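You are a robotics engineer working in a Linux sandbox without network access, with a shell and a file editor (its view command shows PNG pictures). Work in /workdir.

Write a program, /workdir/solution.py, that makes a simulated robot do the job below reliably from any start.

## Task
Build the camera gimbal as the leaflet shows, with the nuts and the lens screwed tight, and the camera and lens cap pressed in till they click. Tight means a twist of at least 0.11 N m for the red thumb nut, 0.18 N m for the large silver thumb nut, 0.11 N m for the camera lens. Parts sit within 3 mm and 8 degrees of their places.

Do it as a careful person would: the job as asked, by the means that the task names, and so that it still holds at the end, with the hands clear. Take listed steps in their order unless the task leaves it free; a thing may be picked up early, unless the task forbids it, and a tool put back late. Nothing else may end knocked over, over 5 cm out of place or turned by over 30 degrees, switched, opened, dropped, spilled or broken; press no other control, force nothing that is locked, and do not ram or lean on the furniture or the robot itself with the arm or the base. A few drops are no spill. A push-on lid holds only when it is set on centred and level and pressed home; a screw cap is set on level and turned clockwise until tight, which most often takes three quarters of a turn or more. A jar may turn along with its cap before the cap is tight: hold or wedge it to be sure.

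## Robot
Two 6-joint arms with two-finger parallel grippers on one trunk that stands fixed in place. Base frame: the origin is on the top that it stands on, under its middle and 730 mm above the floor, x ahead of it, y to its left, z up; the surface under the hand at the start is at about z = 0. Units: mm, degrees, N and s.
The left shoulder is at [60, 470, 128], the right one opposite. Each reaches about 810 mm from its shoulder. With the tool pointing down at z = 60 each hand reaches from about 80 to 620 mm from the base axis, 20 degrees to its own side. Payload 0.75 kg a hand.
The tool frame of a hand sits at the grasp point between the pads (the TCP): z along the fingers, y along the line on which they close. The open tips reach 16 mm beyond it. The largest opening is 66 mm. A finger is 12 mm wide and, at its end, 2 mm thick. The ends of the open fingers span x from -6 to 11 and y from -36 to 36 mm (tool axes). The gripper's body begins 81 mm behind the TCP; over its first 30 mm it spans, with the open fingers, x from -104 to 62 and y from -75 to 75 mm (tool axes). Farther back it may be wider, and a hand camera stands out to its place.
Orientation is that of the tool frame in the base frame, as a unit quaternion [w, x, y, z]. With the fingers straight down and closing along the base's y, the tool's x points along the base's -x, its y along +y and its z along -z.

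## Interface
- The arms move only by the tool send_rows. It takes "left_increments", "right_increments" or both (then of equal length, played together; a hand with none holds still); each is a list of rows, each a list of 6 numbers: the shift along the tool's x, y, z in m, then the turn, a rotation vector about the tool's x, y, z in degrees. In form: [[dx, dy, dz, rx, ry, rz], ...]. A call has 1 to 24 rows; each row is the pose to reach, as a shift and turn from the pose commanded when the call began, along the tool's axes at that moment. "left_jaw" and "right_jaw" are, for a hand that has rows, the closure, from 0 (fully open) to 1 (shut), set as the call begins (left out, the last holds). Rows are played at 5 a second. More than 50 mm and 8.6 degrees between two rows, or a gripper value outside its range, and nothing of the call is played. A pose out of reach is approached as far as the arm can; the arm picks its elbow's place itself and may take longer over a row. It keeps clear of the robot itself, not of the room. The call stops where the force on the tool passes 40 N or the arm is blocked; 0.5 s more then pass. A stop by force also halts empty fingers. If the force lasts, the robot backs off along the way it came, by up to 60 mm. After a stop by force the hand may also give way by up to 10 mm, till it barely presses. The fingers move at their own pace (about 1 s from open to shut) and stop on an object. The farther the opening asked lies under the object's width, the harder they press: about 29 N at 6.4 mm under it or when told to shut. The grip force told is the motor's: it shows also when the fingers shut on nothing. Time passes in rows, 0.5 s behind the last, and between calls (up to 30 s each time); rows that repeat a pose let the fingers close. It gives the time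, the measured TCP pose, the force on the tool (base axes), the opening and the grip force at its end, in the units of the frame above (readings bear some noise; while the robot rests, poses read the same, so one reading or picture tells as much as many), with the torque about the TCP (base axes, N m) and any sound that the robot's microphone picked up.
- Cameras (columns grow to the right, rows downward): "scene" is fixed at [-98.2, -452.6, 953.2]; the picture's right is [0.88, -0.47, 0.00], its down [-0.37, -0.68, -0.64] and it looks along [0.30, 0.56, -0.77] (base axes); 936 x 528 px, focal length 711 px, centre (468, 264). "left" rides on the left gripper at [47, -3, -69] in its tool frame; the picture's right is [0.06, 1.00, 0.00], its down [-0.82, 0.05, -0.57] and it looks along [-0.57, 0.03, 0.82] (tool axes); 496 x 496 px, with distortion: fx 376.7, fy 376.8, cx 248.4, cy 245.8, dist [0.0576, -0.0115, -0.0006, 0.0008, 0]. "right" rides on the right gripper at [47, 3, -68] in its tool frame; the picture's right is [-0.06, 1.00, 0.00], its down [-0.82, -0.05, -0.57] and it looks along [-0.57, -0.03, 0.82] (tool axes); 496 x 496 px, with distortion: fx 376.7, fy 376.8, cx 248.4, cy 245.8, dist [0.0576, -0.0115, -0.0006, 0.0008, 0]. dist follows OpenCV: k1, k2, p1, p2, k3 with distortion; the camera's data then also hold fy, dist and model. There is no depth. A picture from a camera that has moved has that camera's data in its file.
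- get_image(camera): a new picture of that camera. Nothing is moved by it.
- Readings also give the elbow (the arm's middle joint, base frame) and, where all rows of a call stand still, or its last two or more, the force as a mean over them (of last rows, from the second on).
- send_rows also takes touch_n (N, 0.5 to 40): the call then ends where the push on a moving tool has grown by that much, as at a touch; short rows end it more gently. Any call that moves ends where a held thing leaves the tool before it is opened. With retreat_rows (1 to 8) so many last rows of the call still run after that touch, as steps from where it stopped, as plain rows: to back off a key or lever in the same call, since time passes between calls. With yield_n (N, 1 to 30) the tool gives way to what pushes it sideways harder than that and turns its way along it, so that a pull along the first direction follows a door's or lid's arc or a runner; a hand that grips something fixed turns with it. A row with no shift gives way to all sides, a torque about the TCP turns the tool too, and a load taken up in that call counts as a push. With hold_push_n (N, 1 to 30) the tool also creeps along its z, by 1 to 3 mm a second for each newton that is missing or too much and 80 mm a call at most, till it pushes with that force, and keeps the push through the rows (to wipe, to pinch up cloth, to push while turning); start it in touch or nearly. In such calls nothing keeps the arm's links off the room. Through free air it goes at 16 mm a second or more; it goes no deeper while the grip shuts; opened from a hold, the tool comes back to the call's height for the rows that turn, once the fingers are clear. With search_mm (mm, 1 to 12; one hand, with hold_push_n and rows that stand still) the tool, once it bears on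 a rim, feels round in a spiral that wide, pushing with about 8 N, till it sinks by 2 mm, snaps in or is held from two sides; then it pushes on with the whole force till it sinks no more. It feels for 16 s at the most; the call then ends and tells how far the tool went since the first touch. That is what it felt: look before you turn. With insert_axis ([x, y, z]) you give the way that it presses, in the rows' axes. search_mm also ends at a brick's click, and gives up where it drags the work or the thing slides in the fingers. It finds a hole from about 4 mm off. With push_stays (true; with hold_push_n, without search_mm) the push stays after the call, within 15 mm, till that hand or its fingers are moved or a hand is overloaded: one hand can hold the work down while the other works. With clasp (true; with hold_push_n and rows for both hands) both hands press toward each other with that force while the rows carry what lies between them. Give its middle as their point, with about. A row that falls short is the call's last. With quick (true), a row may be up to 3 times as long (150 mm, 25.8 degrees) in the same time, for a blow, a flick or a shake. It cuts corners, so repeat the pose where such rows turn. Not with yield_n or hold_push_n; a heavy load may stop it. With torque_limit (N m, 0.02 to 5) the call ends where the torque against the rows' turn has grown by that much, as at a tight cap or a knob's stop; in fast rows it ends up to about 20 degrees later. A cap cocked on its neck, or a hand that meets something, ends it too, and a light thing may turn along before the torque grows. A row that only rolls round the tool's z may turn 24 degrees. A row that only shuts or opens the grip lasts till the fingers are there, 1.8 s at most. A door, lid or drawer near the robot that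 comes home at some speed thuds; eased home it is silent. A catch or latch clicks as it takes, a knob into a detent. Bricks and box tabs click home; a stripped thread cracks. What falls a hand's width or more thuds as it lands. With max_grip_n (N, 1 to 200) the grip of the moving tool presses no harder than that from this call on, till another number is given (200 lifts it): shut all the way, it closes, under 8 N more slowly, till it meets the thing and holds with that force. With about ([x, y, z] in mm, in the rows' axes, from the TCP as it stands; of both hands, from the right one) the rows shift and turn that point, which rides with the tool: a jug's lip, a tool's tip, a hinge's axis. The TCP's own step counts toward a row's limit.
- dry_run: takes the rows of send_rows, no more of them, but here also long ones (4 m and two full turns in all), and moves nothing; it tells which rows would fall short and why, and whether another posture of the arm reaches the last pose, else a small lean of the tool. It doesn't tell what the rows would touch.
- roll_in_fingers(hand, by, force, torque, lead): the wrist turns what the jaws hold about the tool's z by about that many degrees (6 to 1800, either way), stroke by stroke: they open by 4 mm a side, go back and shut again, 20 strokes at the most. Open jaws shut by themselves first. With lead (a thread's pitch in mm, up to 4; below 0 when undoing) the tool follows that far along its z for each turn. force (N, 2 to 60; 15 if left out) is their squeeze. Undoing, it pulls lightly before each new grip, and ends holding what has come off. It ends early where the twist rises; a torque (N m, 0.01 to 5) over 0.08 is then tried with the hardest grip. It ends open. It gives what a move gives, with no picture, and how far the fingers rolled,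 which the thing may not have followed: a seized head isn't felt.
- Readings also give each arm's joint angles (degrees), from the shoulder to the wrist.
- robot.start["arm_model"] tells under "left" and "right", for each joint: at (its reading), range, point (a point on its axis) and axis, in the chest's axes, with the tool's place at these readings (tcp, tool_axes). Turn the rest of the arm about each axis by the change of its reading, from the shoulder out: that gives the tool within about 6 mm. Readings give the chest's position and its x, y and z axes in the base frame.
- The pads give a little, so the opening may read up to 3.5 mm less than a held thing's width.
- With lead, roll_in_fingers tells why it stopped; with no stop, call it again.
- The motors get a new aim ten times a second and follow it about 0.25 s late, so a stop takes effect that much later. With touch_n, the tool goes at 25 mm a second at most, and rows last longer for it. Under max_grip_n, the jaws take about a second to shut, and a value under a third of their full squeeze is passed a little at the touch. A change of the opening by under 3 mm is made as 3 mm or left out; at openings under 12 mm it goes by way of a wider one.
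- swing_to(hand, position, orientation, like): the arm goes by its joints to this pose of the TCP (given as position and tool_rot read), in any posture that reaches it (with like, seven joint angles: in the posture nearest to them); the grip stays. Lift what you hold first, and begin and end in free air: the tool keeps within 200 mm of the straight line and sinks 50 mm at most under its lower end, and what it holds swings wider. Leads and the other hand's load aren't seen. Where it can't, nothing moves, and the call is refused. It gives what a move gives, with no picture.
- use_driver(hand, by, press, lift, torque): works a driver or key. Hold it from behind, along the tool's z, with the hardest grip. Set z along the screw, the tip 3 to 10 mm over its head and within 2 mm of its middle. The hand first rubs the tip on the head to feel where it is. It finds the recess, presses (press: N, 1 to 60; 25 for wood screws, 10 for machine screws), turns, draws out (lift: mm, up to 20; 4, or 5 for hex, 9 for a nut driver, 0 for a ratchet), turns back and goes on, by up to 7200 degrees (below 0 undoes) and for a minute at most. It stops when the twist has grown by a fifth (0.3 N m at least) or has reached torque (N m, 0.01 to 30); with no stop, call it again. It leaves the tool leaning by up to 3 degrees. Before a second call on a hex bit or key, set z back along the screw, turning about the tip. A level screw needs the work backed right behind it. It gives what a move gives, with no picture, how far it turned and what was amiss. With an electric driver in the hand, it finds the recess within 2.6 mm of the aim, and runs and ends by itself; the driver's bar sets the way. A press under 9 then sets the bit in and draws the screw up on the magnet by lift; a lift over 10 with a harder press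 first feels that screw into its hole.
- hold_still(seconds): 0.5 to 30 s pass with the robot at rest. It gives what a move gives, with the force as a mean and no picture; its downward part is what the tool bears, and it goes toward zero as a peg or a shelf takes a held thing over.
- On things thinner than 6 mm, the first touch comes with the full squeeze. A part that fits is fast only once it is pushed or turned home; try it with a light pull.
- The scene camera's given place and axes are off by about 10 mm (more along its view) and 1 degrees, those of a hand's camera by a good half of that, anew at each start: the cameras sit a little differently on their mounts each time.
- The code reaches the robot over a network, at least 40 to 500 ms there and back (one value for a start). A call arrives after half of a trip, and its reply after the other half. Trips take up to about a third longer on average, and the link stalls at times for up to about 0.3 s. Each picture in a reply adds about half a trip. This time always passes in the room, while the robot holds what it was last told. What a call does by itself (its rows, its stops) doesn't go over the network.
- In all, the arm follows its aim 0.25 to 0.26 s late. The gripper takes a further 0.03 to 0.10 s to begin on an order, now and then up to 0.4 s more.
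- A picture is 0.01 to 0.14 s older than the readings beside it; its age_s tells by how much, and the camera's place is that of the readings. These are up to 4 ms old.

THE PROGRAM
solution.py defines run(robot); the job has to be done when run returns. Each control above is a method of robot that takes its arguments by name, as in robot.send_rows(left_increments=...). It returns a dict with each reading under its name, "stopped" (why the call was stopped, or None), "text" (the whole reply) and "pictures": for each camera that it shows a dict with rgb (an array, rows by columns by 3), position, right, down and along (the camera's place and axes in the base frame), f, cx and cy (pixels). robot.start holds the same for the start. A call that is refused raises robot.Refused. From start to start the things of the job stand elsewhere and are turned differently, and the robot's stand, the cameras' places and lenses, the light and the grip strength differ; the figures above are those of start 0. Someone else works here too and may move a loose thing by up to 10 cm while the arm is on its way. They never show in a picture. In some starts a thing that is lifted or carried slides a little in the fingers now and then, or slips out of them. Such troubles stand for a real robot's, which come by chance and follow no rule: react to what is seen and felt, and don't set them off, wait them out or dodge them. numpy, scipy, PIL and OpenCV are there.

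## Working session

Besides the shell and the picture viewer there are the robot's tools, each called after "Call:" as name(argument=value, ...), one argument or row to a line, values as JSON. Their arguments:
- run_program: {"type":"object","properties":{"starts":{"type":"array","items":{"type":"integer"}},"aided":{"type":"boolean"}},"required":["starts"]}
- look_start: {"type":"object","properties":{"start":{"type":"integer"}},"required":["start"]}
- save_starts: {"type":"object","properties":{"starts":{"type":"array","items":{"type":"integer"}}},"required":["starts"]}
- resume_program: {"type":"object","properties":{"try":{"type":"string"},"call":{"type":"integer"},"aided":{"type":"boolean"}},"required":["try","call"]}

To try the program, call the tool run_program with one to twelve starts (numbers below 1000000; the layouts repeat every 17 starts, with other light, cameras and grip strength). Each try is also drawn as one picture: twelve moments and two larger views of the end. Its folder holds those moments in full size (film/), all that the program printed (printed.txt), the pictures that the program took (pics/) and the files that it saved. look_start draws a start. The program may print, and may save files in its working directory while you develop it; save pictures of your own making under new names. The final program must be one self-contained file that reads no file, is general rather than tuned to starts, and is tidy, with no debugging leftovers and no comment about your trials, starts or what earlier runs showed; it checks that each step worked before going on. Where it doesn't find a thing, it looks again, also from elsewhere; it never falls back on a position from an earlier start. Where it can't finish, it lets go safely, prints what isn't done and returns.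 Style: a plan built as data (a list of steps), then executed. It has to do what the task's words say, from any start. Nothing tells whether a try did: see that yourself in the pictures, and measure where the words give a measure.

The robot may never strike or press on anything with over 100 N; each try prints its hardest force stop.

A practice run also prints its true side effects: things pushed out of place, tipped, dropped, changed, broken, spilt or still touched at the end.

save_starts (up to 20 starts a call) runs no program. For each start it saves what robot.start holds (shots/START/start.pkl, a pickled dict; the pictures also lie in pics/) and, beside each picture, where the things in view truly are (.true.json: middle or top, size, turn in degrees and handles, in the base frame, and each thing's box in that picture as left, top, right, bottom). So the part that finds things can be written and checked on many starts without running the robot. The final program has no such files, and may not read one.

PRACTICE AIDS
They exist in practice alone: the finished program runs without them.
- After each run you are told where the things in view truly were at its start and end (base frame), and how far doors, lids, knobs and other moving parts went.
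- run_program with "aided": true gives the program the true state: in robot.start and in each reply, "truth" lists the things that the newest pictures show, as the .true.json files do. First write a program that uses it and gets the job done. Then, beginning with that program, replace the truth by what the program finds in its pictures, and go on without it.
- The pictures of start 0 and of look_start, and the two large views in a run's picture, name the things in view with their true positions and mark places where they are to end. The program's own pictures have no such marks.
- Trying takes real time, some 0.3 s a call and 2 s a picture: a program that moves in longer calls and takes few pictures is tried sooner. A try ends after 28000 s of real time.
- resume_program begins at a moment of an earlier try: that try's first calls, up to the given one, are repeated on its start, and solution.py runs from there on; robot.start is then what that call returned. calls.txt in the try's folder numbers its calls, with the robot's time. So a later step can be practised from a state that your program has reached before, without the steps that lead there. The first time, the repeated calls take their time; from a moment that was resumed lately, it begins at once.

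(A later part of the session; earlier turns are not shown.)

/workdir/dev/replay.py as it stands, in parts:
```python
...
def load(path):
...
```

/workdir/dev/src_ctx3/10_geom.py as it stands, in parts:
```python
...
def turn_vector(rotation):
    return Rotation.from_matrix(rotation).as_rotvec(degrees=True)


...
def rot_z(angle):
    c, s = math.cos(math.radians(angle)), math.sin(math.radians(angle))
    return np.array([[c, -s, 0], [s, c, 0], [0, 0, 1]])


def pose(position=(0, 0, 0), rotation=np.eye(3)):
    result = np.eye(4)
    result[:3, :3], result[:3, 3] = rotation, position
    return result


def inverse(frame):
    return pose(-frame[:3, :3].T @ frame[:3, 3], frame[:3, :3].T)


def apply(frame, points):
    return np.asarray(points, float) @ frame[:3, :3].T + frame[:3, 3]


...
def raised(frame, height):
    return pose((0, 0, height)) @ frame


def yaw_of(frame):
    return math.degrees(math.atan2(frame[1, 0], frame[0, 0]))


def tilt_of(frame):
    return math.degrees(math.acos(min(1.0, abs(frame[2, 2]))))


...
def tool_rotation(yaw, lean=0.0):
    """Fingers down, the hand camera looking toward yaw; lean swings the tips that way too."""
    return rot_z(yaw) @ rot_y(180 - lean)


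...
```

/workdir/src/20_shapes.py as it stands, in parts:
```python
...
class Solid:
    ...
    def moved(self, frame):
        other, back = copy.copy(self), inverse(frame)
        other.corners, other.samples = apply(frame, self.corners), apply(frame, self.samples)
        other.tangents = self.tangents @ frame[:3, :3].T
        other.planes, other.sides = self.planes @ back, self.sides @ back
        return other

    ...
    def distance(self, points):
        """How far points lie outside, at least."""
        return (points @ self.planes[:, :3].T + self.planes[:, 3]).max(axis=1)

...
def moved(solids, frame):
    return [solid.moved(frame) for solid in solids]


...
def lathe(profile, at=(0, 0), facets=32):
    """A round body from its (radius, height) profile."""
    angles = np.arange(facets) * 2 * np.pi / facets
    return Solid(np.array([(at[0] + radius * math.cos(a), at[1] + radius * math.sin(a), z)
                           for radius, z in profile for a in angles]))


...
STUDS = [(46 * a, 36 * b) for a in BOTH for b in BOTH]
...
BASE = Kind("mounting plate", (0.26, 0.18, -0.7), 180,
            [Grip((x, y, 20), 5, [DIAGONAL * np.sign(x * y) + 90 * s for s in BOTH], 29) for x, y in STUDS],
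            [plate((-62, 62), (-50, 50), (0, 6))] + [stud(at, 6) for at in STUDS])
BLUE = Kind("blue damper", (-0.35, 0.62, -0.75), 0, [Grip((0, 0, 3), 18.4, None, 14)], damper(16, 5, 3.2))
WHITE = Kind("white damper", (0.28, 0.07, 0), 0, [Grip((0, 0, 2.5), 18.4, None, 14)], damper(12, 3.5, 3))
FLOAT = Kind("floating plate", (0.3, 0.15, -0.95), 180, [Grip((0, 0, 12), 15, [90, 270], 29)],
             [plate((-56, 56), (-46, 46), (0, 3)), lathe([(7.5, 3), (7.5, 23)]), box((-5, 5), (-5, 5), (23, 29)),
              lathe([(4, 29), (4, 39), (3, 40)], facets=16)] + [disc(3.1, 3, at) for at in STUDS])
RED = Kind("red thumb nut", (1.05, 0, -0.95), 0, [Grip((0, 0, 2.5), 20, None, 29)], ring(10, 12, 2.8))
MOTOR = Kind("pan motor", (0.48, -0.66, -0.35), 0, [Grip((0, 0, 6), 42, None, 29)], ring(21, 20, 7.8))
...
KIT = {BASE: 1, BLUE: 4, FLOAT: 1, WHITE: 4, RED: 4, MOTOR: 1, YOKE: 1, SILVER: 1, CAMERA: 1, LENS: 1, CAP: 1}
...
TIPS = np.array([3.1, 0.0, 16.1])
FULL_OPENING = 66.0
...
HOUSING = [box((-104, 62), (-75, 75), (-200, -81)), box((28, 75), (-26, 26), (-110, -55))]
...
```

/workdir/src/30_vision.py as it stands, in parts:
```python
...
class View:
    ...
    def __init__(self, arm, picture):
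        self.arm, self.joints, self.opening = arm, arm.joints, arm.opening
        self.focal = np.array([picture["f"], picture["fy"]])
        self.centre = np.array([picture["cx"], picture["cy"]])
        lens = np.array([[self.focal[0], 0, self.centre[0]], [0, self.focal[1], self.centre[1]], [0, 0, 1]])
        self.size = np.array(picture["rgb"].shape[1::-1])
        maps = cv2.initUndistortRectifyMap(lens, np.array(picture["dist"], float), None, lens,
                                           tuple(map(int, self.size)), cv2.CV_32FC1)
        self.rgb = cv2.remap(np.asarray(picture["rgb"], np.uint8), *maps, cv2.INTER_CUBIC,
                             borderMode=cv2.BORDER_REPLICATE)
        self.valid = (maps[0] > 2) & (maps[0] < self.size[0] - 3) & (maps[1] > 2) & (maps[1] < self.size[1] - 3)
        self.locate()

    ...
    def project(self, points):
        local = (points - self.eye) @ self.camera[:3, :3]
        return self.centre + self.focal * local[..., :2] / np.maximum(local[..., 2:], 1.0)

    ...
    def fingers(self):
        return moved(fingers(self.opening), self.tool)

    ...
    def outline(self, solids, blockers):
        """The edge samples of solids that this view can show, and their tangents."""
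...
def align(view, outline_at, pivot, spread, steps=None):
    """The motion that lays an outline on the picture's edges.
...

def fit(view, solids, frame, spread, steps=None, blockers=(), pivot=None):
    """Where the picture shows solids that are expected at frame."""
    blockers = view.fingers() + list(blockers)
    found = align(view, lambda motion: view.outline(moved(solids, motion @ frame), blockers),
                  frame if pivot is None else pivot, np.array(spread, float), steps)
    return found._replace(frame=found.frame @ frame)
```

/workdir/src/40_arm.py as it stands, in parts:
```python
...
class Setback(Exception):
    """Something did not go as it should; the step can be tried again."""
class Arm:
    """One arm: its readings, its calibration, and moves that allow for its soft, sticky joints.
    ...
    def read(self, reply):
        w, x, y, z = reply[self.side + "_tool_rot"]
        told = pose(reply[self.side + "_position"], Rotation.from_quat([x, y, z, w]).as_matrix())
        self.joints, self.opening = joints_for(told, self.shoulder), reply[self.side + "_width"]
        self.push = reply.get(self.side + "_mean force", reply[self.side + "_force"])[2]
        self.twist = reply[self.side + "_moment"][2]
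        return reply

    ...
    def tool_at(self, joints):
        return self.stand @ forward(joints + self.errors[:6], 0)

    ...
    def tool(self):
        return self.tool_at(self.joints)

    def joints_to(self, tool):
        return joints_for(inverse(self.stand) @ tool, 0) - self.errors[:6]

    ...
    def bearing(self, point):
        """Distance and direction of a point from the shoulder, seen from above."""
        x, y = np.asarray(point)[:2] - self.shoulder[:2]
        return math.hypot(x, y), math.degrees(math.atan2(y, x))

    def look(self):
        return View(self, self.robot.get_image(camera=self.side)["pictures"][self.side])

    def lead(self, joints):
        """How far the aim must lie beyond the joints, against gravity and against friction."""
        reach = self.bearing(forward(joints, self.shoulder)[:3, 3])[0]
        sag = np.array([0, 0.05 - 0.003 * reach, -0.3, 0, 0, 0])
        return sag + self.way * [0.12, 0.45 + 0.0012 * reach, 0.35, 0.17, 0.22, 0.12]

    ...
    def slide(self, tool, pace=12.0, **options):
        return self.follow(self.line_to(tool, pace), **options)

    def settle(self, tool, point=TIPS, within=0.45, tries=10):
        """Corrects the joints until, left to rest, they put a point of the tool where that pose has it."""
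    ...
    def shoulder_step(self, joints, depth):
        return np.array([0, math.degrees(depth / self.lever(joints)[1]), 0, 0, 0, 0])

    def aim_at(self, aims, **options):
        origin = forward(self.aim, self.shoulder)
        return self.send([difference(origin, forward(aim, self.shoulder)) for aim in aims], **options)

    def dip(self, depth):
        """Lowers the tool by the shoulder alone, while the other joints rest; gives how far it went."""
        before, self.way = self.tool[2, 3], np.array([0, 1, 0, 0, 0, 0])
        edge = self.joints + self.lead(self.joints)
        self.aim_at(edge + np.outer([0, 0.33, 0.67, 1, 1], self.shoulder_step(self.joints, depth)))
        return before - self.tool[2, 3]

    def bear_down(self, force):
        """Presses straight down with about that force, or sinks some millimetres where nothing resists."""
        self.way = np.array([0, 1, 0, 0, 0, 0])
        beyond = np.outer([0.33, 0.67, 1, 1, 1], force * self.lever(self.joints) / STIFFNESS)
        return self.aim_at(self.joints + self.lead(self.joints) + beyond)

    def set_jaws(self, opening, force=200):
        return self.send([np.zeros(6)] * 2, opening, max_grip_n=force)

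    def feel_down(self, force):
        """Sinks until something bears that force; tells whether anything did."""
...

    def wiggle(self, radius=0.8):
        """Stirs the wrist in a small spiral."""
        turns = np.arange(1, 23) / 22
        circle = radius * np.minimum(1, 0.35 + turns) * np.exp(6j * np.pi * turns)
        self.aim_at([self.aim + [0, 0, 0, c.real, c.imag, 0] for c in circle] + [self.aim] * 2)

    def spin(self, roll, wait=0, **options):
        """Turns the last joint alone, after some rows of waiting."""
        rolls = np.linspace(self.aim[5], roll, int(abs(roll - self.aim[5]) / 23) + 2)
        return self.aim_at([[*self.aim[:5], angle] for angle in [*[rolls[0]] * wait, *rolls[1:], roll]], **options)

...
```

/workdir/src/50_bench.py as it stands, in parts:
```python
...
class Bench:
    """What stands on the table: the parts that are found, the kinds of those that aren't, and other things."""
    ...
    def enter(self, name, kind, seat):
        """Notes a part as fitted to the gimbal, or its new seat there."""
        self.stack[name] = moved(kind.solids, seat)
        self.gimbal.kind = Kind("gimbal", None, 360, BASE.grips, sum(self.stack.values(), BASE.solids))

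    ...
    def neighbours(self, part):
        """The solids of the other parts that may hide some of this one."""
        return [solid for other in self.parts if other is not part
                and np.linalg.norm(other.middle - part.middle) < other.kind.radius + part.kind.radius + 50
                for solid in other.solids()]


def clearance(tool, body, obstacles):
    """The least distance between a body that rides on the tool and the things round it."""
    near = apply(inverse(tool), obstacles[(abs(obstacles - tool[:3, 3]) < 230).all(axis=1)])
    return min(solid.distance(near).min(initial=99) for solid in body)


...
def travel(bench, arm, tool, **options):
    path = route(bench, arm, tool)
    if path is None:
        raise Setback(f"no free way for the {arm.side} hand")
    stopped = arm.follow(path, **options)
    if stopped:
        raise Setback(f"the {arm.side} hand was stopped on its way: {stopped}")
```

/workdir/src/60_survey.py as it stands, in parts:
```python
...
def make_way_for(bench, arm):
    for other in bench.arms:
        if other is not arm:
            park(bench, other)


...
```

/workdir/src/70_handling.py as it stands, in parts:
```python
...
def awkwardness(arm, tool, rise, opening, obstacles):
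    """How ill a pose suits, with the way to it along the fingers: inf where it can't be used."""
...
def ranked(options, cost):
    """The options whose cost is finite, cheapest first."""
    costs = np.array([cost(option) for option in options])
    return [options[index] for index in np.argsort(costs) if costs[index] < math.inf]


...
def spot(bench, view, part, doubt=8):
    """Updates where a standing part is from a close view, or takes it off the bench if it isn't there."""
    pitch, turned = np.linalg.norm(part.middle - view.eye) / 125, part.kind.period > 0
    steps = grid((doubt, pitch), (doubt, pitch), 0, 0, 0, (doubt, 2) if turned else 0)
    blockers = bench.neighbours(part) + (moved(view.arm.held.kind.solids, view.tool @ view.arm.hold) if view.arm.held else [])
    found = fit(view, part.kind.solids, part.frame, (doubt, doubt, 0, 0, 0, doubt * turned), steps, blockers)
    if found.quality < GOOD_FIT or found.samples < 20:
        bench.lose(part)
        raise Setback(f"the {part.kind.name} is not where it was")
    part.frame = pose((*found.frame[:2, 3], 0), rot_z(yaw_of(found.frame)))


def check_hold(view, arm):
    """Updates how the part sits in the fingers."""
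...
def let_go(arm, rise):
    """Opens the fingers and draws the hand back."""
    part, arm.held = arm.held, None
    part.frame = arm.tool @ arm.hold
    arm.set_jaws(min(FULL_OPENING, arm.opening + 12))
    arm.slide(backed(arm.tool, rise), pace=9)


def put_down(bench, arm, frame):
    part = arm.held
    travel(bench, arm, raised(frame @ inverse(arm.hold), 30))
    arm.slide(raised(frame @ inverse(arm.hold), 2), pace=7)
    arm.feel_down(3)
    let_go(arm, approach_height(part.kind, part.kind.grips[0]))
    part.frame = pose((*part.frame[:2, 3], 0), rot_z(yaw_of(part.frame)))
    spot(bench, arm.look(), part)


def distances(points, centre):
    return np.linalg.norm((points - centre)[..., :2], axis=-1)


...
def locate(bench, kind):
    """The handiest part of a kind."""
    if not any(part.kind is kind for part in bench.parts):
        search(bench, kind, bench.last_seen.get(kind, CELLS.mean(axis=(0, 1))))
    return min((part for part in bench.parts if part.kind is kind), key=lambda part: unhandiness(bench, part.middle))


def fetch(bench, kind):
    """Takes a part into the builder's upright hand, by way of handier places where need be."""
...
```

```bash
cd /workdir; python3 - <<'EOF'
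s=open('src/30_vision.py').read()
a=s.index('def fit(')
s=s[:a]+'''def fit(view, solids, frame, spread, steps=None, blockers=(), pivot=None, focus=None):
    """Where the picture shows solids that are expected at frame; only their edges inside focus count."""
    blockers = view.fingers() + list(blockers)

    def outline_at(motion):
        points, tangents = view.outline(moved(solids, motion @ frame), blockers)
        inside = slice(None) if focus is None else focus.moved(motion @ frame).distance(points) < 0
        return points[inside], tangents[inside]

    found = align(view, outline_at, frame if pivot is None else pivot, np.array(spread, float), steps)
    return found._replace(frame=found.frame @ frame)
'''
s=s.replace('''        self.arm, self.joints, self.opening = arm, arm.joints, arm.opening
''','''        self.arm, self.joints, self.opening = arm, arm.joints, arm.opening
        self.load = moved(arm.held.kind.solids, arm.tool @ arm.hold) if arm.held else []
''')
open('src/30_vision.py','w').write(s)
s=open('src/70_handling.py').read()
s=s.replace("bench.neighbours(part) + (moved(view.arm.held.kind.solids, view.tool @ view.arm.hold) if view.arm.held else [])","bench.neighbours(part) + view.load")
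open('src/70_handling.py','w').write(s)
s=open('src/50_bench.py').read()
s=s.replace("return [solid for other in self.parts if other is not part\n","return [solid for other in self.parts if other not in [part] + [arm.held for arm in self.arms]\n")
open('src/50_bench.py','w').write(s)
EOF
cat > src/80_mounting.py <<'EOF'


# ---------------------------------------------------------------- mounting

# Where a part goes on the mounting plate: its axis, the heights of its foot at which it can catch,
# and the one at which it comes to rest. The hand aims by the edges inside mark, which it sees from
# peek (ahead, aside and above); with no peek the part hides them, and the hand looks beforehand.
Fitting = namedtuple("Fitting", "name kind at entries rest mark peek")


def column(at, radius, foot):
    return lathe([(radius, foot), (radius, 200)], at, 16)


def standing(frame):
    return pose((*frame[:2, 3], 0), rot_z(yaw_of(frame)))


def find_axis(bench, view, at, mark):
    """The frame on the table under a place of the gimbal, as the edges inside mark show it."""
    gimbal, wide = bench.gimbal, np.ptp(mark.corners[:, 0]) > 60
    spot(bench, view, gimbal, 6)
    found = fit(view, gimbal.kind.solids, gimbal.frame, (1, 1, 0, 0, 0, 2 * wide), blockers=view.load,
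                pivot=gimbal.frame @ pose((*at, 0)), focus=mark)
    return standing((found.frame if found.quality > 0.3 else gimbal.frame) @ pose((*at, 0)))


def hand_over(bench, at, height, yaw=None):
    """The pose of the builder's upright hand with its fingertips over a place of the gimbal."""
    point = apply(bench.gimbal.frame, (*at, height + TIPS[2]))
    return pose(point, tool_rotation(bench.builder.bearing(point)[1] if yaw is None else yaw))


def inspect(bench, at, height, mark):
    """Looks down at a place of the gimbal with the empty hand."""
    locate(bench, bench.gimbal.kind)
    make_way_for(bench, bench.builder)
    travel(bench, bench.builder, hand_over(bench, at, height), opening=FULL_OPENING)
    return find_axis(bench, bench.builder.look(), at, mark)


def best_turn(bench, fitting):
    """The turn about its axis with which the held part is set on most easily."""
    arm, grip = bench.builder, fitting.kind.grips[0]
    seat, obstacles = bench.gimbal.frame @ pose((*fitting.at, fitting.rest)), bench.obstacles(arm.held)
    obstacles = obstacles[distances(obstacles, seat[:3, 3]) > fitting.kind.radius * (fitting.kind.period == 0)]
    turns = ranked([pose(rotation=rot_z(yaw)) for yaw in range(0, 360, fitting.kind.period or 10)],
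                   lambda each: awkwardness(arm, seat @ each @ inverse(arm.hold), 50, grip.width + 12, obstacles))
    if not turns:
        raise Setback(f"no room for the hand to fit the {fitting.name}")
    return turns[0]


def foot_height(arm):
    return (arm.tool @ arm.hold)[2, 3]


def feel_in(arm, tool, entry):
    """Lowers the held part past a rim; tool is the pose with its foot on that rim."""
    joints = arm.joints_to(tool)
    hover = arm.tool_at(joints - arm.shoulder_step(joints, 2))
    arm.slide(raised(hover, 1), pace=6)
    arm.settle(hover, arm.hold[:3, 3])
    arm.dip(foot_height(arm) - entry + 2)
    for attempt in range(3):
        if attempt:
            arm.wiggle()
        arm.dip(2.2)
        if foot_height(arm) < entry - 3:
            return True
        if attempt and foot_height(arm) > entry - 0.3:
            break
    return False


def set_on(bench, fitting):
    """Fetches a part and slides it onto its place."""
    arm, top = bench.builder, fitting.entries[0]
    locate(bench, bench.gimbal.kind)
    axis = None if fitting.peek else inspect(bench, fitting.at, top + 50, fitting.mark)
    fetch(bench, fitting.kind)
    turned = best_turn(bench, fitting)
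    for _ in range(4):
        ahead, aside, above = fitting.peek or (0, 0, 25)
        over = bench.gimbal.frame @ pose((*fitting.at, top + above)) @ turned @ inverse(arm.hold)
        travel(bench, arm, over @ pose((-ahead, aside, 0)))
        view = arm.look()
        check_hold(view, arm)
        if fitting.peek:
            axis = find_axis(bench, view, fitting.at, fitting.mark)
        goal = axis @ turned @ inverse(arm.hold)
        if ahead or aside:
            arm.slide(raised(goal, top + 15))
        if all(feel_in(arm, raised(goal, entry), entry) for entry in fitting.entries):
            break
        arm.slide(raised(goal, top + 10))
    else:
        raise Setback(f"the {fitting.name} won't go on")
    if foot_height(arm) > fitting.rest + 3:
        arm.slide(raised(goal, fitting.rest + 1), pace=6)
    arm.feel_down(5)
    part = arm.held
    let_go(arm, 50)
    bench.parts.remove(part)
    bench.enter(fitting.name, fitting.kind, inverse(bench.gimbal.frame) @ raised(axis @ turned, fitting.rest))
    spot(bench, arm.look(), bench.gimbal)


def free_sweep(bench, tool, opening, obstacles):
    """The widest range of the last joint, up to three quarters of a turn, over which the hand is clear."""
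    arm, body = bench.builder, fingers(opening) + HOUSING
    joints, rolls = arm.joints_to(tool), np.arange(-135, 136, 3)
    clear = [clearance(arm.tool_at(np.r_[joints[:5], roll]), body, obstacles) > 1.5 for roll in rolls]
    runs = [[roll for roll, _ in run] for fine, run in itertools.groupby(zip(rolls, clear), lambda pair: pair[1]) if fine]
    sweep = max(runs, key=len, default=[])
    if len(sweep) < 10:
        raise Setback("no room to turn the hand")
    return sweep[0], sweep[-1]


def wrench(arm, last, torque):
    """Turns on in small steps against the twist; gives the twist that was kept up."""
    twists = [0.0, 0.0]
    arm.bear_down(10)
    while arm.aim[5] < last and len(twists) < 12 and min(twists[-2:]) < torque + 0.08:
        arm.send([[0, 0, 0, 0, 0, 5]] * 2)
        twists.append(arm.twist)
    return np.mean(sorted(twists)[-3:])


def screw_tight(bench, fitting, seat, pitch, torque):
    """Runs a part down its thread stroke by stroke, bearing on it so that the gimbal stays, and tightens it."""
    arm, kind, grip = bench.builder, fitting.kind, fitting.kind.grips[0]
    locate(bench, bench.gimbal.kind)
    obstacles, opening = bench.obstacles(), grip.width + 7
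    obstacles = obstacles[distances(obstacles, apply(bench.gimbal.frame, (*fitting.at, 0))) > kind.radius + 2]
    first, last = free_sweep(bench, hand_over(bench, fitting.at, seat + grip.tips[2]), opening, obstacles)

    def grip_at(axis, height):
        joints = arm.joints_to(pose(axis[:3, 3] + [0, 0, height + grip.tips[2] + TIPS[2]], tool_rotation(0)))
        return arm.tool_at(np.r_[joints[:5], first])

    start = grip_at(bench.gimbal.frame @ pose((*fitting.at, 0)), fitting.rest)
    travel(bench, arm, raised(start, 35), opening=opening)
    arm.slide(raised(grip_at(find_axis(bench, arm.look(), fitting.at, column(fitting.at, kind.radius + 1, seat)), fitting.rest), 0), pace=7)
    turned, snug = 0.0, False
    while turned < 360 * (fitting.rest - seat) / pitch + 1100:
        height = max(seat, fitting.rest - pitch * turned / 360)
        bench.enter(fitting.name, kind, pose((*fitting.at, height)))
        axis = find_axis(bench, arm.look(), fitting.at, column(fitting.at, kind.radius + 1, seat))
        arm.settle(grip_at(axis, height), TIPS * [0, 0, 1], within=0.8)
        arm.set_jaws(0, grip.force)
        if snug:
            twist = wrench(arm, last, torque)
            tight, snug = twist > torque + 0.05, twist > 0.08
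        else:
            arm.bear_down(6)
            tight, snug = False, bool(arm.spin(last, torque_limit=0.1)["stopped"]) or arm.twist > 0.09
        turned += arm.joints[5] - first
        arm.relax()
        if tight:
            arm.set_jaws(opening + 4)
            arm.slide(raised(arm.tool, 50), pace=9)
            bench.enter(fitting.name, kind, pose((*fitting.at, seat)))
            return spot(bench, arm.look(), bench.gimbal)
        arm.spin(first, wait=3, opening=opening)
    raise Setback(f"the {fitting.name} turns without getting tight")
EOF
python3 - <<'EOF'
s=open('/workdir/src/40_arm.py').read()
s=s.replace('''    def wiggle(self''','''    def relax(self):
        """Stops pushing and twisting."""
        self.way = np.zeros(6)
        self.aim_at([self.joints + self.lead(self.joints)] * 2)

    def wiggle(self''')
open('/workdir/src/40_arm.py','w').write(s)
s=open('/workdir/src/70_handling.py').read()
s=s.replace("pose((*found.frame[:2, 3], 0), rot_z(yaw_of(found.frame)))","standing(found.frame)").replace("pose((*part.frame[:2, 3], 0), rot_z(yaw_of(part.frame)))","standing(part.frame)")
open('/workdir/src/70_handling.py','w').write(s)
s=open('/workdir/src/80_mounting.py').read()
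t='''def standing(frame):
    return pose((*frame[:2, 3], 0), rot_z(yaw_of(frame)))


'''
open('/workdir/src/80_mounting.py','w').write(s.replace(t,''))
s=open('/workdir/src/10_geom.py').read()
open('/workdir/src/10_geom.py','w').write(s.replace('def tilt_of(',t+'def tilt_of(').rstrip()+'\n')
EOF
cat > src/90_plan.py <<'EOF'


# ---------------------------------------------------------------- the plan

Step = namedtuple("Step", "text action arguments")
MIDDLE = (0, 0)


def slide_on(*fitting):
    return [Step(f"put on the {fitting[0]}", set_on, [Fitting(*fitting)])]


def screw_on(*fitting, seat, pitch, torque):
    return slide_on(*fitting) + [Step(f"tighten the {fitting[0]}", screw_tight, [Fitting(*fitting), seat, pitch, torque])]


def make_plan():
    corners = list(enumerate(STUDS, 1))
    plan = [Step("find the parts", survey, []), Step("set out the mounting plate", set_up_site, [])]
    for number, at in corners:
        plan += slide_on(f"blue damper {number}", BLUE, at, [47], 6, column(at, 2.8, 7), (0, 0, 25))
    plan += slide_on("floating plate", FLOAT, MIDDLE, [47], 22, column(MIDDLE, 64, 23), None)
    for number, at in corners:
        plan += slide_on(f"white damper {number}", WHITE, at, [47], 25.5, column(at, 2.8, 26), (0, 0, 25))
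    for number, at in corners:
        plan += screw_on(f"red thumb nut {number}", RED, at, [47], 42.5, column(at, 2.8, 38), (0, 0, 25),
                         seat=37.7, pitch=0.8, torque=0.11)
    plan += slide_on("pan motor", MOTOR, MIDDLE, [51, 45], 25.5, column(MIDDLE, 8, 26), (20, 0, 45))
    return plan
EOF
cat > dev/dbg.py <<'EOF'


# ======================= dev only
import pickle, os, time, json, sys, traceback
np.set_printoptions(suppress=True,precision=2,linewidth=220)
cv2.setNumThreads(1)
class Counter:
    def __init__(s,robot,n=0): s.r=robot; s.start=robot.start; s.Refused=robot.Refused; s.n=n; s.last=robot.start; s.truth=robot.start.get('truth')
    def __getattr__(s,name):
        f=getattr(s.r,name)
        def g(**kw):
            s.n+=1; out=f(**kw)
            if name=='dry_run':
                if 'fall short' in out['text']: say('  dry',out['text'][:200].replace('\n',' '))
                return out
            if name!='get_image': s.last=out
            elif out.get('truth'): s.truth=out['truth']
            t=[l for l in out['text'].split('\n') if l and not l.startswith(('left','right','chest','clock','truth','stops so far'))] if name!='get_image' else []
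            if t: say('  >',name,{k:v for k,v in kw.items() if 'incr' not in k and k not in('position','orientation')},[l[:230] for l in t])
            return out
        return g
DBG={'robot':None,'n':0}
def say(*a):
    with open('log.txt','a') as f: print(f"[{DBG['robot'].n} {DBG['robot'].last['clock']:.0f}s]",*a,file=f)
def state(arm,tag=''):
    r=DBG['robot'].last; say(tag,'tcp',arm.tool[:3,3],'tilt %.1f'%tilt_of(arm.tool),'q6 %.0f'%arm.joints[5],'w',arm.opening,'Fz',arm.push,'Mz',arm.twist,*(['part',(arm.tool@arm.hold)[:3,3]] if arm.held else []))
def true(name,near=None):
    T=[t for t in DBG['robot'].truth or [] if name in t['name']]
    if near is not None and T: T=[min(T,key=lambda t:np.linalg.norm(np.array(t['centre'])-near))]
    return [(t['centre'],t['yaw'],t['tilt'],t['foot_top_z']) for t in T]
_fit=fit
def fit(view,solids,frame,spread,steps=None,blockers=(),pivot=None,focus=None):
    f=_fit(view,solids,frame,spread,steps,blockers,pivot,focus); who=sys._getframe(1).f_code.co_name; n=DBG['robot'].n
    if who=='sightings': return f
    c=np.zeros(3) if pivot is None or who=='check_hold' else apply(inverse(frame),pivot[:3,3])
    say('  fit',who,'q %.2f n %d'%(f.quality,f.samples),'at',apply(f.frame,c),'moved',apply(f.frame,c)-apply(frame,c),turn_vector(f.frame[:3,:3]@frame[:3,:3].T).round(1))
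    if DBG.get('im',(0,))[0] is not view: DBG['im']=(view,cv2.resize((255*(view.rgb[:,:,::-1]/255.)**.7).astype(np.uint8),None,fx=2,fy=2,interpolation=cv2.INTER_CUBIC),[0])
    _,im,k=DBG['im']; P=view.outline(moved(solids,f.frame),view.fingers()+list(blockers))[0]
    if focus is not None: P=P[focus.moved(f.frame).distance(P)<0]
    for u in view.project(P): cv2.circle(im,tuple(np.round((u*2+.5)*8).astype(int)),10,[(0,255,255),(255,255,0),(255,0,255),(0,255,0)][k[0]%4],-1,cv2.LINE_AA,3)
    k[0]+=1; os.makedirs('fits',exist_ok=True); cv2.imwrite(f'fits/{n:04d}.jpg',im,[cv2.IMWRITE_JPEG_QUALITY,85])
    return f
def watch(owner,name,show):
    g=getattr(owner,name) if owner else globals()[name]
    def h(*a,**k):
        n=DBG['robot'].n; r=g(*a,**k); show(a,r,DBG['robot'].n-n); return r
    setattr(owner,name,h) if owner else globals().__setitem__(name,h)
watch(Arm,'settle',lambda a,r,n:say('  settle',n,r))
watch(Arm,'dip',lambda a,r,n:state(a[0],'  dip %.1f went %.1f'%(a[1],r)))
watch(Arm,'wiggle',lambda a,r,n:state(a[0],'  wiggle'))
watch(Arm,'feel_down',lambda a,r,n:state(a[0],'  feel_down %s %d'%(r,n)))
watch(Arm,'spin',lambda a,r,n:a[1]>0 and state(a[0],'  spin'))
watch(None,'wrench',lambda a,r,n:state(a[0],'  wrench %.3f %s'%(r,[l[5][2] for l in LOG[-n+1:]])))
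watch(None,'pick_up',lambda a,r,n:state(a[1],' picked %s by %s lean %d at %s'%(a[2].kind.name,a[1].side,a[3].lean,a[2].frame[:2,3].round())))
watch(None,'put_down',lambda a,r,n:say(' put down',a[2][:2,3]))
watch(None,'choose_site',lambda a,r,n:say(' site',r,'base',a[1].middle))
watch(None,'search',lambda a,r,n:say(' search done',a[1].name,n))
watch(None,'calibrate',lambda a,r,n:say(' calib',*[x.errors for x in a[0]],*([np.array([apply(x.tool_at(q),TIPS)[2] for x,q in a[5]])] if len(a)>5 else [])))
watch(None,'survey',lambda a,r,n:say(' parts',[(p.kind.name,*p.frame[:2,3].round().astype(int).tolist()) for p in a[0].parts],'missing',[k.name for k in a[0].missing]))
KINDS={k.name:k for k in KIT}
class Pk(pickle.Pickler):
    def persistent_id(s,o):
        if o is DBG['robot']: return 'robot'
        if o is BASE.grips: return 'grips'
        if isinstance(o,Kind) and KINDS.get(o.name) is o: return o.name
        if isinstance(o,type) and o.__name__ in globals() and o.__module__==__name__: return 'class '+o.__name__
class Un(pickle.Unpickler):
    def persistent_load(s,k): return DBG['robot'] if k=='robot' else BASE.grips if k=='grips' else globals()[k[6:]] if k.startswith('class ') else KINDS[k]
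def save_state(bench,extra=None):
    os.makedirs('ck',exist_ok=True); n=DBG['robot'].n
    with open(f'ck/{n}.pkl','wb') as f: Pk(f).dump((n,bench,extra))
    say('CHECKPOINT',extra,'cpu %.0f'%time.process_time())
def load_state(path):
    DBG['robot'].n,bench,extra=Un(open(path,'rb')).load(); return bench,extra
LOG=[]
_send=Arm.send
def send(self,rows,opening=None,**o):
    r=_send(self,rows,opening,**o); s=self.side
    LOG.append((DBG['robot'].n,s,self.aim.copy(),self.joints.copy(),r.get(s+'_mean force',r[s+'_force']),r[s+'_moment'],self.way.copy(),self.opening,r['stopped']))
    return r
Arm.send=send
def dump(): pickle.dump(LOG,open('sends.pkl','wb'))
def begin(robot,ck=None):
    robot=DBG['robot']=Counter(robot)
    if not ck: return Bench(robot),None
    run,n=ck.split('/'); import glob
    return load_state(glob.glob(f'/workdir/runs/{run}*/ck/{n}.pkl')[0])
def play(bench,first=None,last=None):
    plan=make_plan(); names=[s.text for s in plan]
    try:
        for step in plan[names.index(first)+1 if first else 0:names.index(last)+1 if last else None]:
            say('STEP',step.text); step.action(bench,*step.arguments); save_state(bench,step.text)
    except Exception: say(traceback.format_exc()[-900:])
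    dump()
EOF
cat > dev/e.py <<'EOF'
def run(robot):
    bench,done=begin(robot); play(bench,done,'put on the blue damper 2')
EOF
dev/mk.sh dev/dbg.py dev/e.py
```

```text
(no output)
```

Call:
run_program(
  starts=[0],
  aided=true,
)

```text
start 0: the program ran to its end; ended at 301 s after 173 calls; force stops 0; side effects: gb low0 is still touched; picture: runs/033_start0/film.png
truly, at the start (base frame, mm): gimbal mounting plate middle [267.0, 248.0, 24.0], turned 96.0 degrees; tall blue damper middle [299.0, 5.0, 8.0], turned 125.0 degrees; short white damper middle [357.0, 322.0, 6.0], turned 93.0 degrees; tall blue damper middle [224.0, -6.0, 8.0], turned -95.0 degrees; short white damper middle [136.0, 360.0, 6.0], turned -109.0 degrees; tall blue damper middle [351.0, -31.0, 8.0], turned 71.0 degrees; short white damper middle [375.0, 134.0, 6.0], turned 172.0 degrees; tall blue damper middle [431.0, 83.0, 8.0], turned 125.0 degrees; short white damper middle [343.0, 415.0, 6.0], turned 126.0 degrees; floating plate middle [462.0, 280.0, 20.0], turned -90.0 degrees; pan motor middle [479.0, 11.0, 10.0], turned -144.0 degrees; gimbal yoke middle [360.0, -121.0, 33.0], turned 138.0 degrees; red thumb nut middle [300.0, 379.0, 6.0], turned 64.0 degrees; red thumb nut middle [400.0, 28.0, 6.0], turned -59.0 degrees; red thumb nut middle [405.0, -35.0, 6.0], turned 101.0 degrees; red thumb nut middle [468.0, 411.0, 6.0], turned -3.0 degrees
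truly, at the end (base frame, mm): gimbal mounting plate middle [216.0, 163.0, 24.0], turned 82.0 degrees; tall blue damper middle [299.0, 5.0, 38.0], turned 125.0 degrees; tall blue damper middle [224.0, -6.0, 8.0], turned -95.0 degrees; short white damper middle [136.0, 360.0, 6.0], turned -109.0 degrees; tall blue damper middle [351.0, -31.0, 8.0], turned 71.0 degrees; short white damper middle [375.0, 134.0, 6.0], turned 172.0 degrees; floating plate middle [462.0, 280.0, 20.0], turned -90.0 degrees; pan motor middle [479.0, 11.0, 10.0], turned -144.0 degrees; gimbal yoke middle [360.0, -121.0, 33.0], turned 138.0 degrees; red thumb nut middle [300.0, 379.0, 6.0], turned 64.0 degrees; red thumb nut middle [400.0, 28.0, 6.0], turned -59.0 degrees; red thumb nut middle [405.0, -35.0, 6.0], turned 101.0 degrees; red thumb nut middle [468.0, 411.0, 6.0], turned -3.0 degrees; large silver thumb nut middle [63.0, -73.0, 7.0], turned -72.0 degrees; survey camera middle [462.0, -90.0, 22.0], turned -94.0 degrees; camera lens middle [228.0, -116.0, 15.0], turned -75.0 degrees
```

```bash
cd /workdir; cat runs/033_start0/log.txt | cut -c1-420
```

```text
[0 0s] STEP find the parts
[112 173s]  calib [-0.44  0.43 -0.13  1.04 -0.12 -0.51  0.6  -0.78  0.32  5.47  4.99 -1.9  -0.31  0.47 -0.26 -0.03 -0.3 ] [ 0.69  0.26 -0.01 -2.48 -0.36  0.64 -0.6   0.78  0.87  0.11  1.67  1.92 -0.04 -0.37 -0.03 -0.03 -0.07]
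[121 218s]   feel_down True 5 tcp [237.86 350.58  16.41] tilt 1.0 q6 2 w 5.2 Fz 8.68 Mz -0.01
[130 233s]   feel_down True 4 tcp [380.34 368.34  16.27] tilt 0.7 q6 1 w 5.2 Fz 9.61 Mz -0.01
[137 245s]   feel_down True 2 tcp [322.42  47.49  16.52] tilt 0.3 q6 0 w 5.2 Fz 11.01 Mz -0.02
[145 258s]   feel_down True 3 tcp [233.21 140.05  16.56] tilt 0.8 q6 1 w 5.2 Fz 11.93 Mz -0.01
[146 260s]  calib [-0.42  0.47 -0.14  1.04 -0.1  -0.5   0.6  -1.1  -0.21  5.51  4.96 -1.89 -0.34  0.48 -0.26 -0.03 -0.39] [ 0.68  0.32 -0.04 -2.51 -0.34  0.64 -0.6   1.1   0.8   0.1   1.65  1.91 -0.03 -0.36 -0.03 -0.01 -0.13] [0.01 0.   0.03 0.03]
[146 260s]  parts [('blue damper', 352, -32), ('blue damper', 224, -7), ('white damper', 376, 133), ('red thumb nut', 406, -36), ('red thumb nut', 401, 27), ('blue damper', 300, 4), ('blue damper', 433, 82), ('lens cap', 438, -245), ('lens', 229, -117), ('white damper', 358, 320), ('mounting plate', 268, 248), ('white damper', 345, 415), ('yoke', 361, -122), ('red thumb nut', 301, 378), ('red thumb nut', 469, 410), (
[146 260s] CHECKPOINT find the parts cpu 44
[146 260s] STEP set out the mounting plate
[146 260s]  site [216. 168.   0.] base [268.11 247.77  23.5 ]
[150 264s]   fit spot q 0.50 n 114 at [267.9  247.04  -0.  ] moved [-0.21 -0.73 -0.  ] [ 0.   0.  -0.4]
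[153 269s]   settle 1 [ 0.78 -0.14  0.99]
[155 273s]  picked mounting plate by left lean 0 at [268. 247.] tcp [302.01 296.    65.95] tilt 0.3 q6 -3 w 3.8 Fz -4.9 Mz 0.01 part [267.44 248.92  28.58]
[161 283s]   feel_down True 3 tcp [261.59 200.67  37.07] tilt 0.3 q6 -4 w 4.2 Fz 4.12 Mz -0.03 part [215.55 164.54  -0.11]
[164 287s]   fit spot q 0.56 n 111 at [216.08 164.13  -0.  ] moved [ 0.52 -0.41 -0.  ] [ 0.  -0.   1.1]
[164 287s]  put down [216. 162.]
[164 287s] CHECKPOINT set out the mounting plate cpu 45
[164 287s] STEP put on the blue damper 1
[168 292s]   fit spot q 0.89 n 101 at [300.14   4.07   0.  ] moved [-0.04 -0.37  0.  ] [0. 0. 0.]
[171 298s]   settle 1 [ 0.53 -0.4  -0.93]
[173 301s]  picked blue damper by left lean 0 at [300.   4.] tcp [300.95   3.34  47.69] tilt 0.3 q6 1 w 16.4 Fz -2.2 Mz 0.0 part [300.38   4.53  29.52]
[173 301s] Traceback (most recent call last):
  File "solution.py", line 1606, in play
    say('STEP',step.text); step.action(bench,*step.arguments); save_state(bench,step.text)
                           ~~~~~~~~~~~^^^^^^^^^^^^^^^^^^^^^^^
  File "solution.py", line 1400, in set_on
    turned = best_turn(bench, fitting)
  File "solution.py", line 1368, in best_turn
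    raise Setback(f"no room for the hand to fit the {fitting.name}")
<run_path>.Setback: no room for the hand to fit the blue damper 1
```

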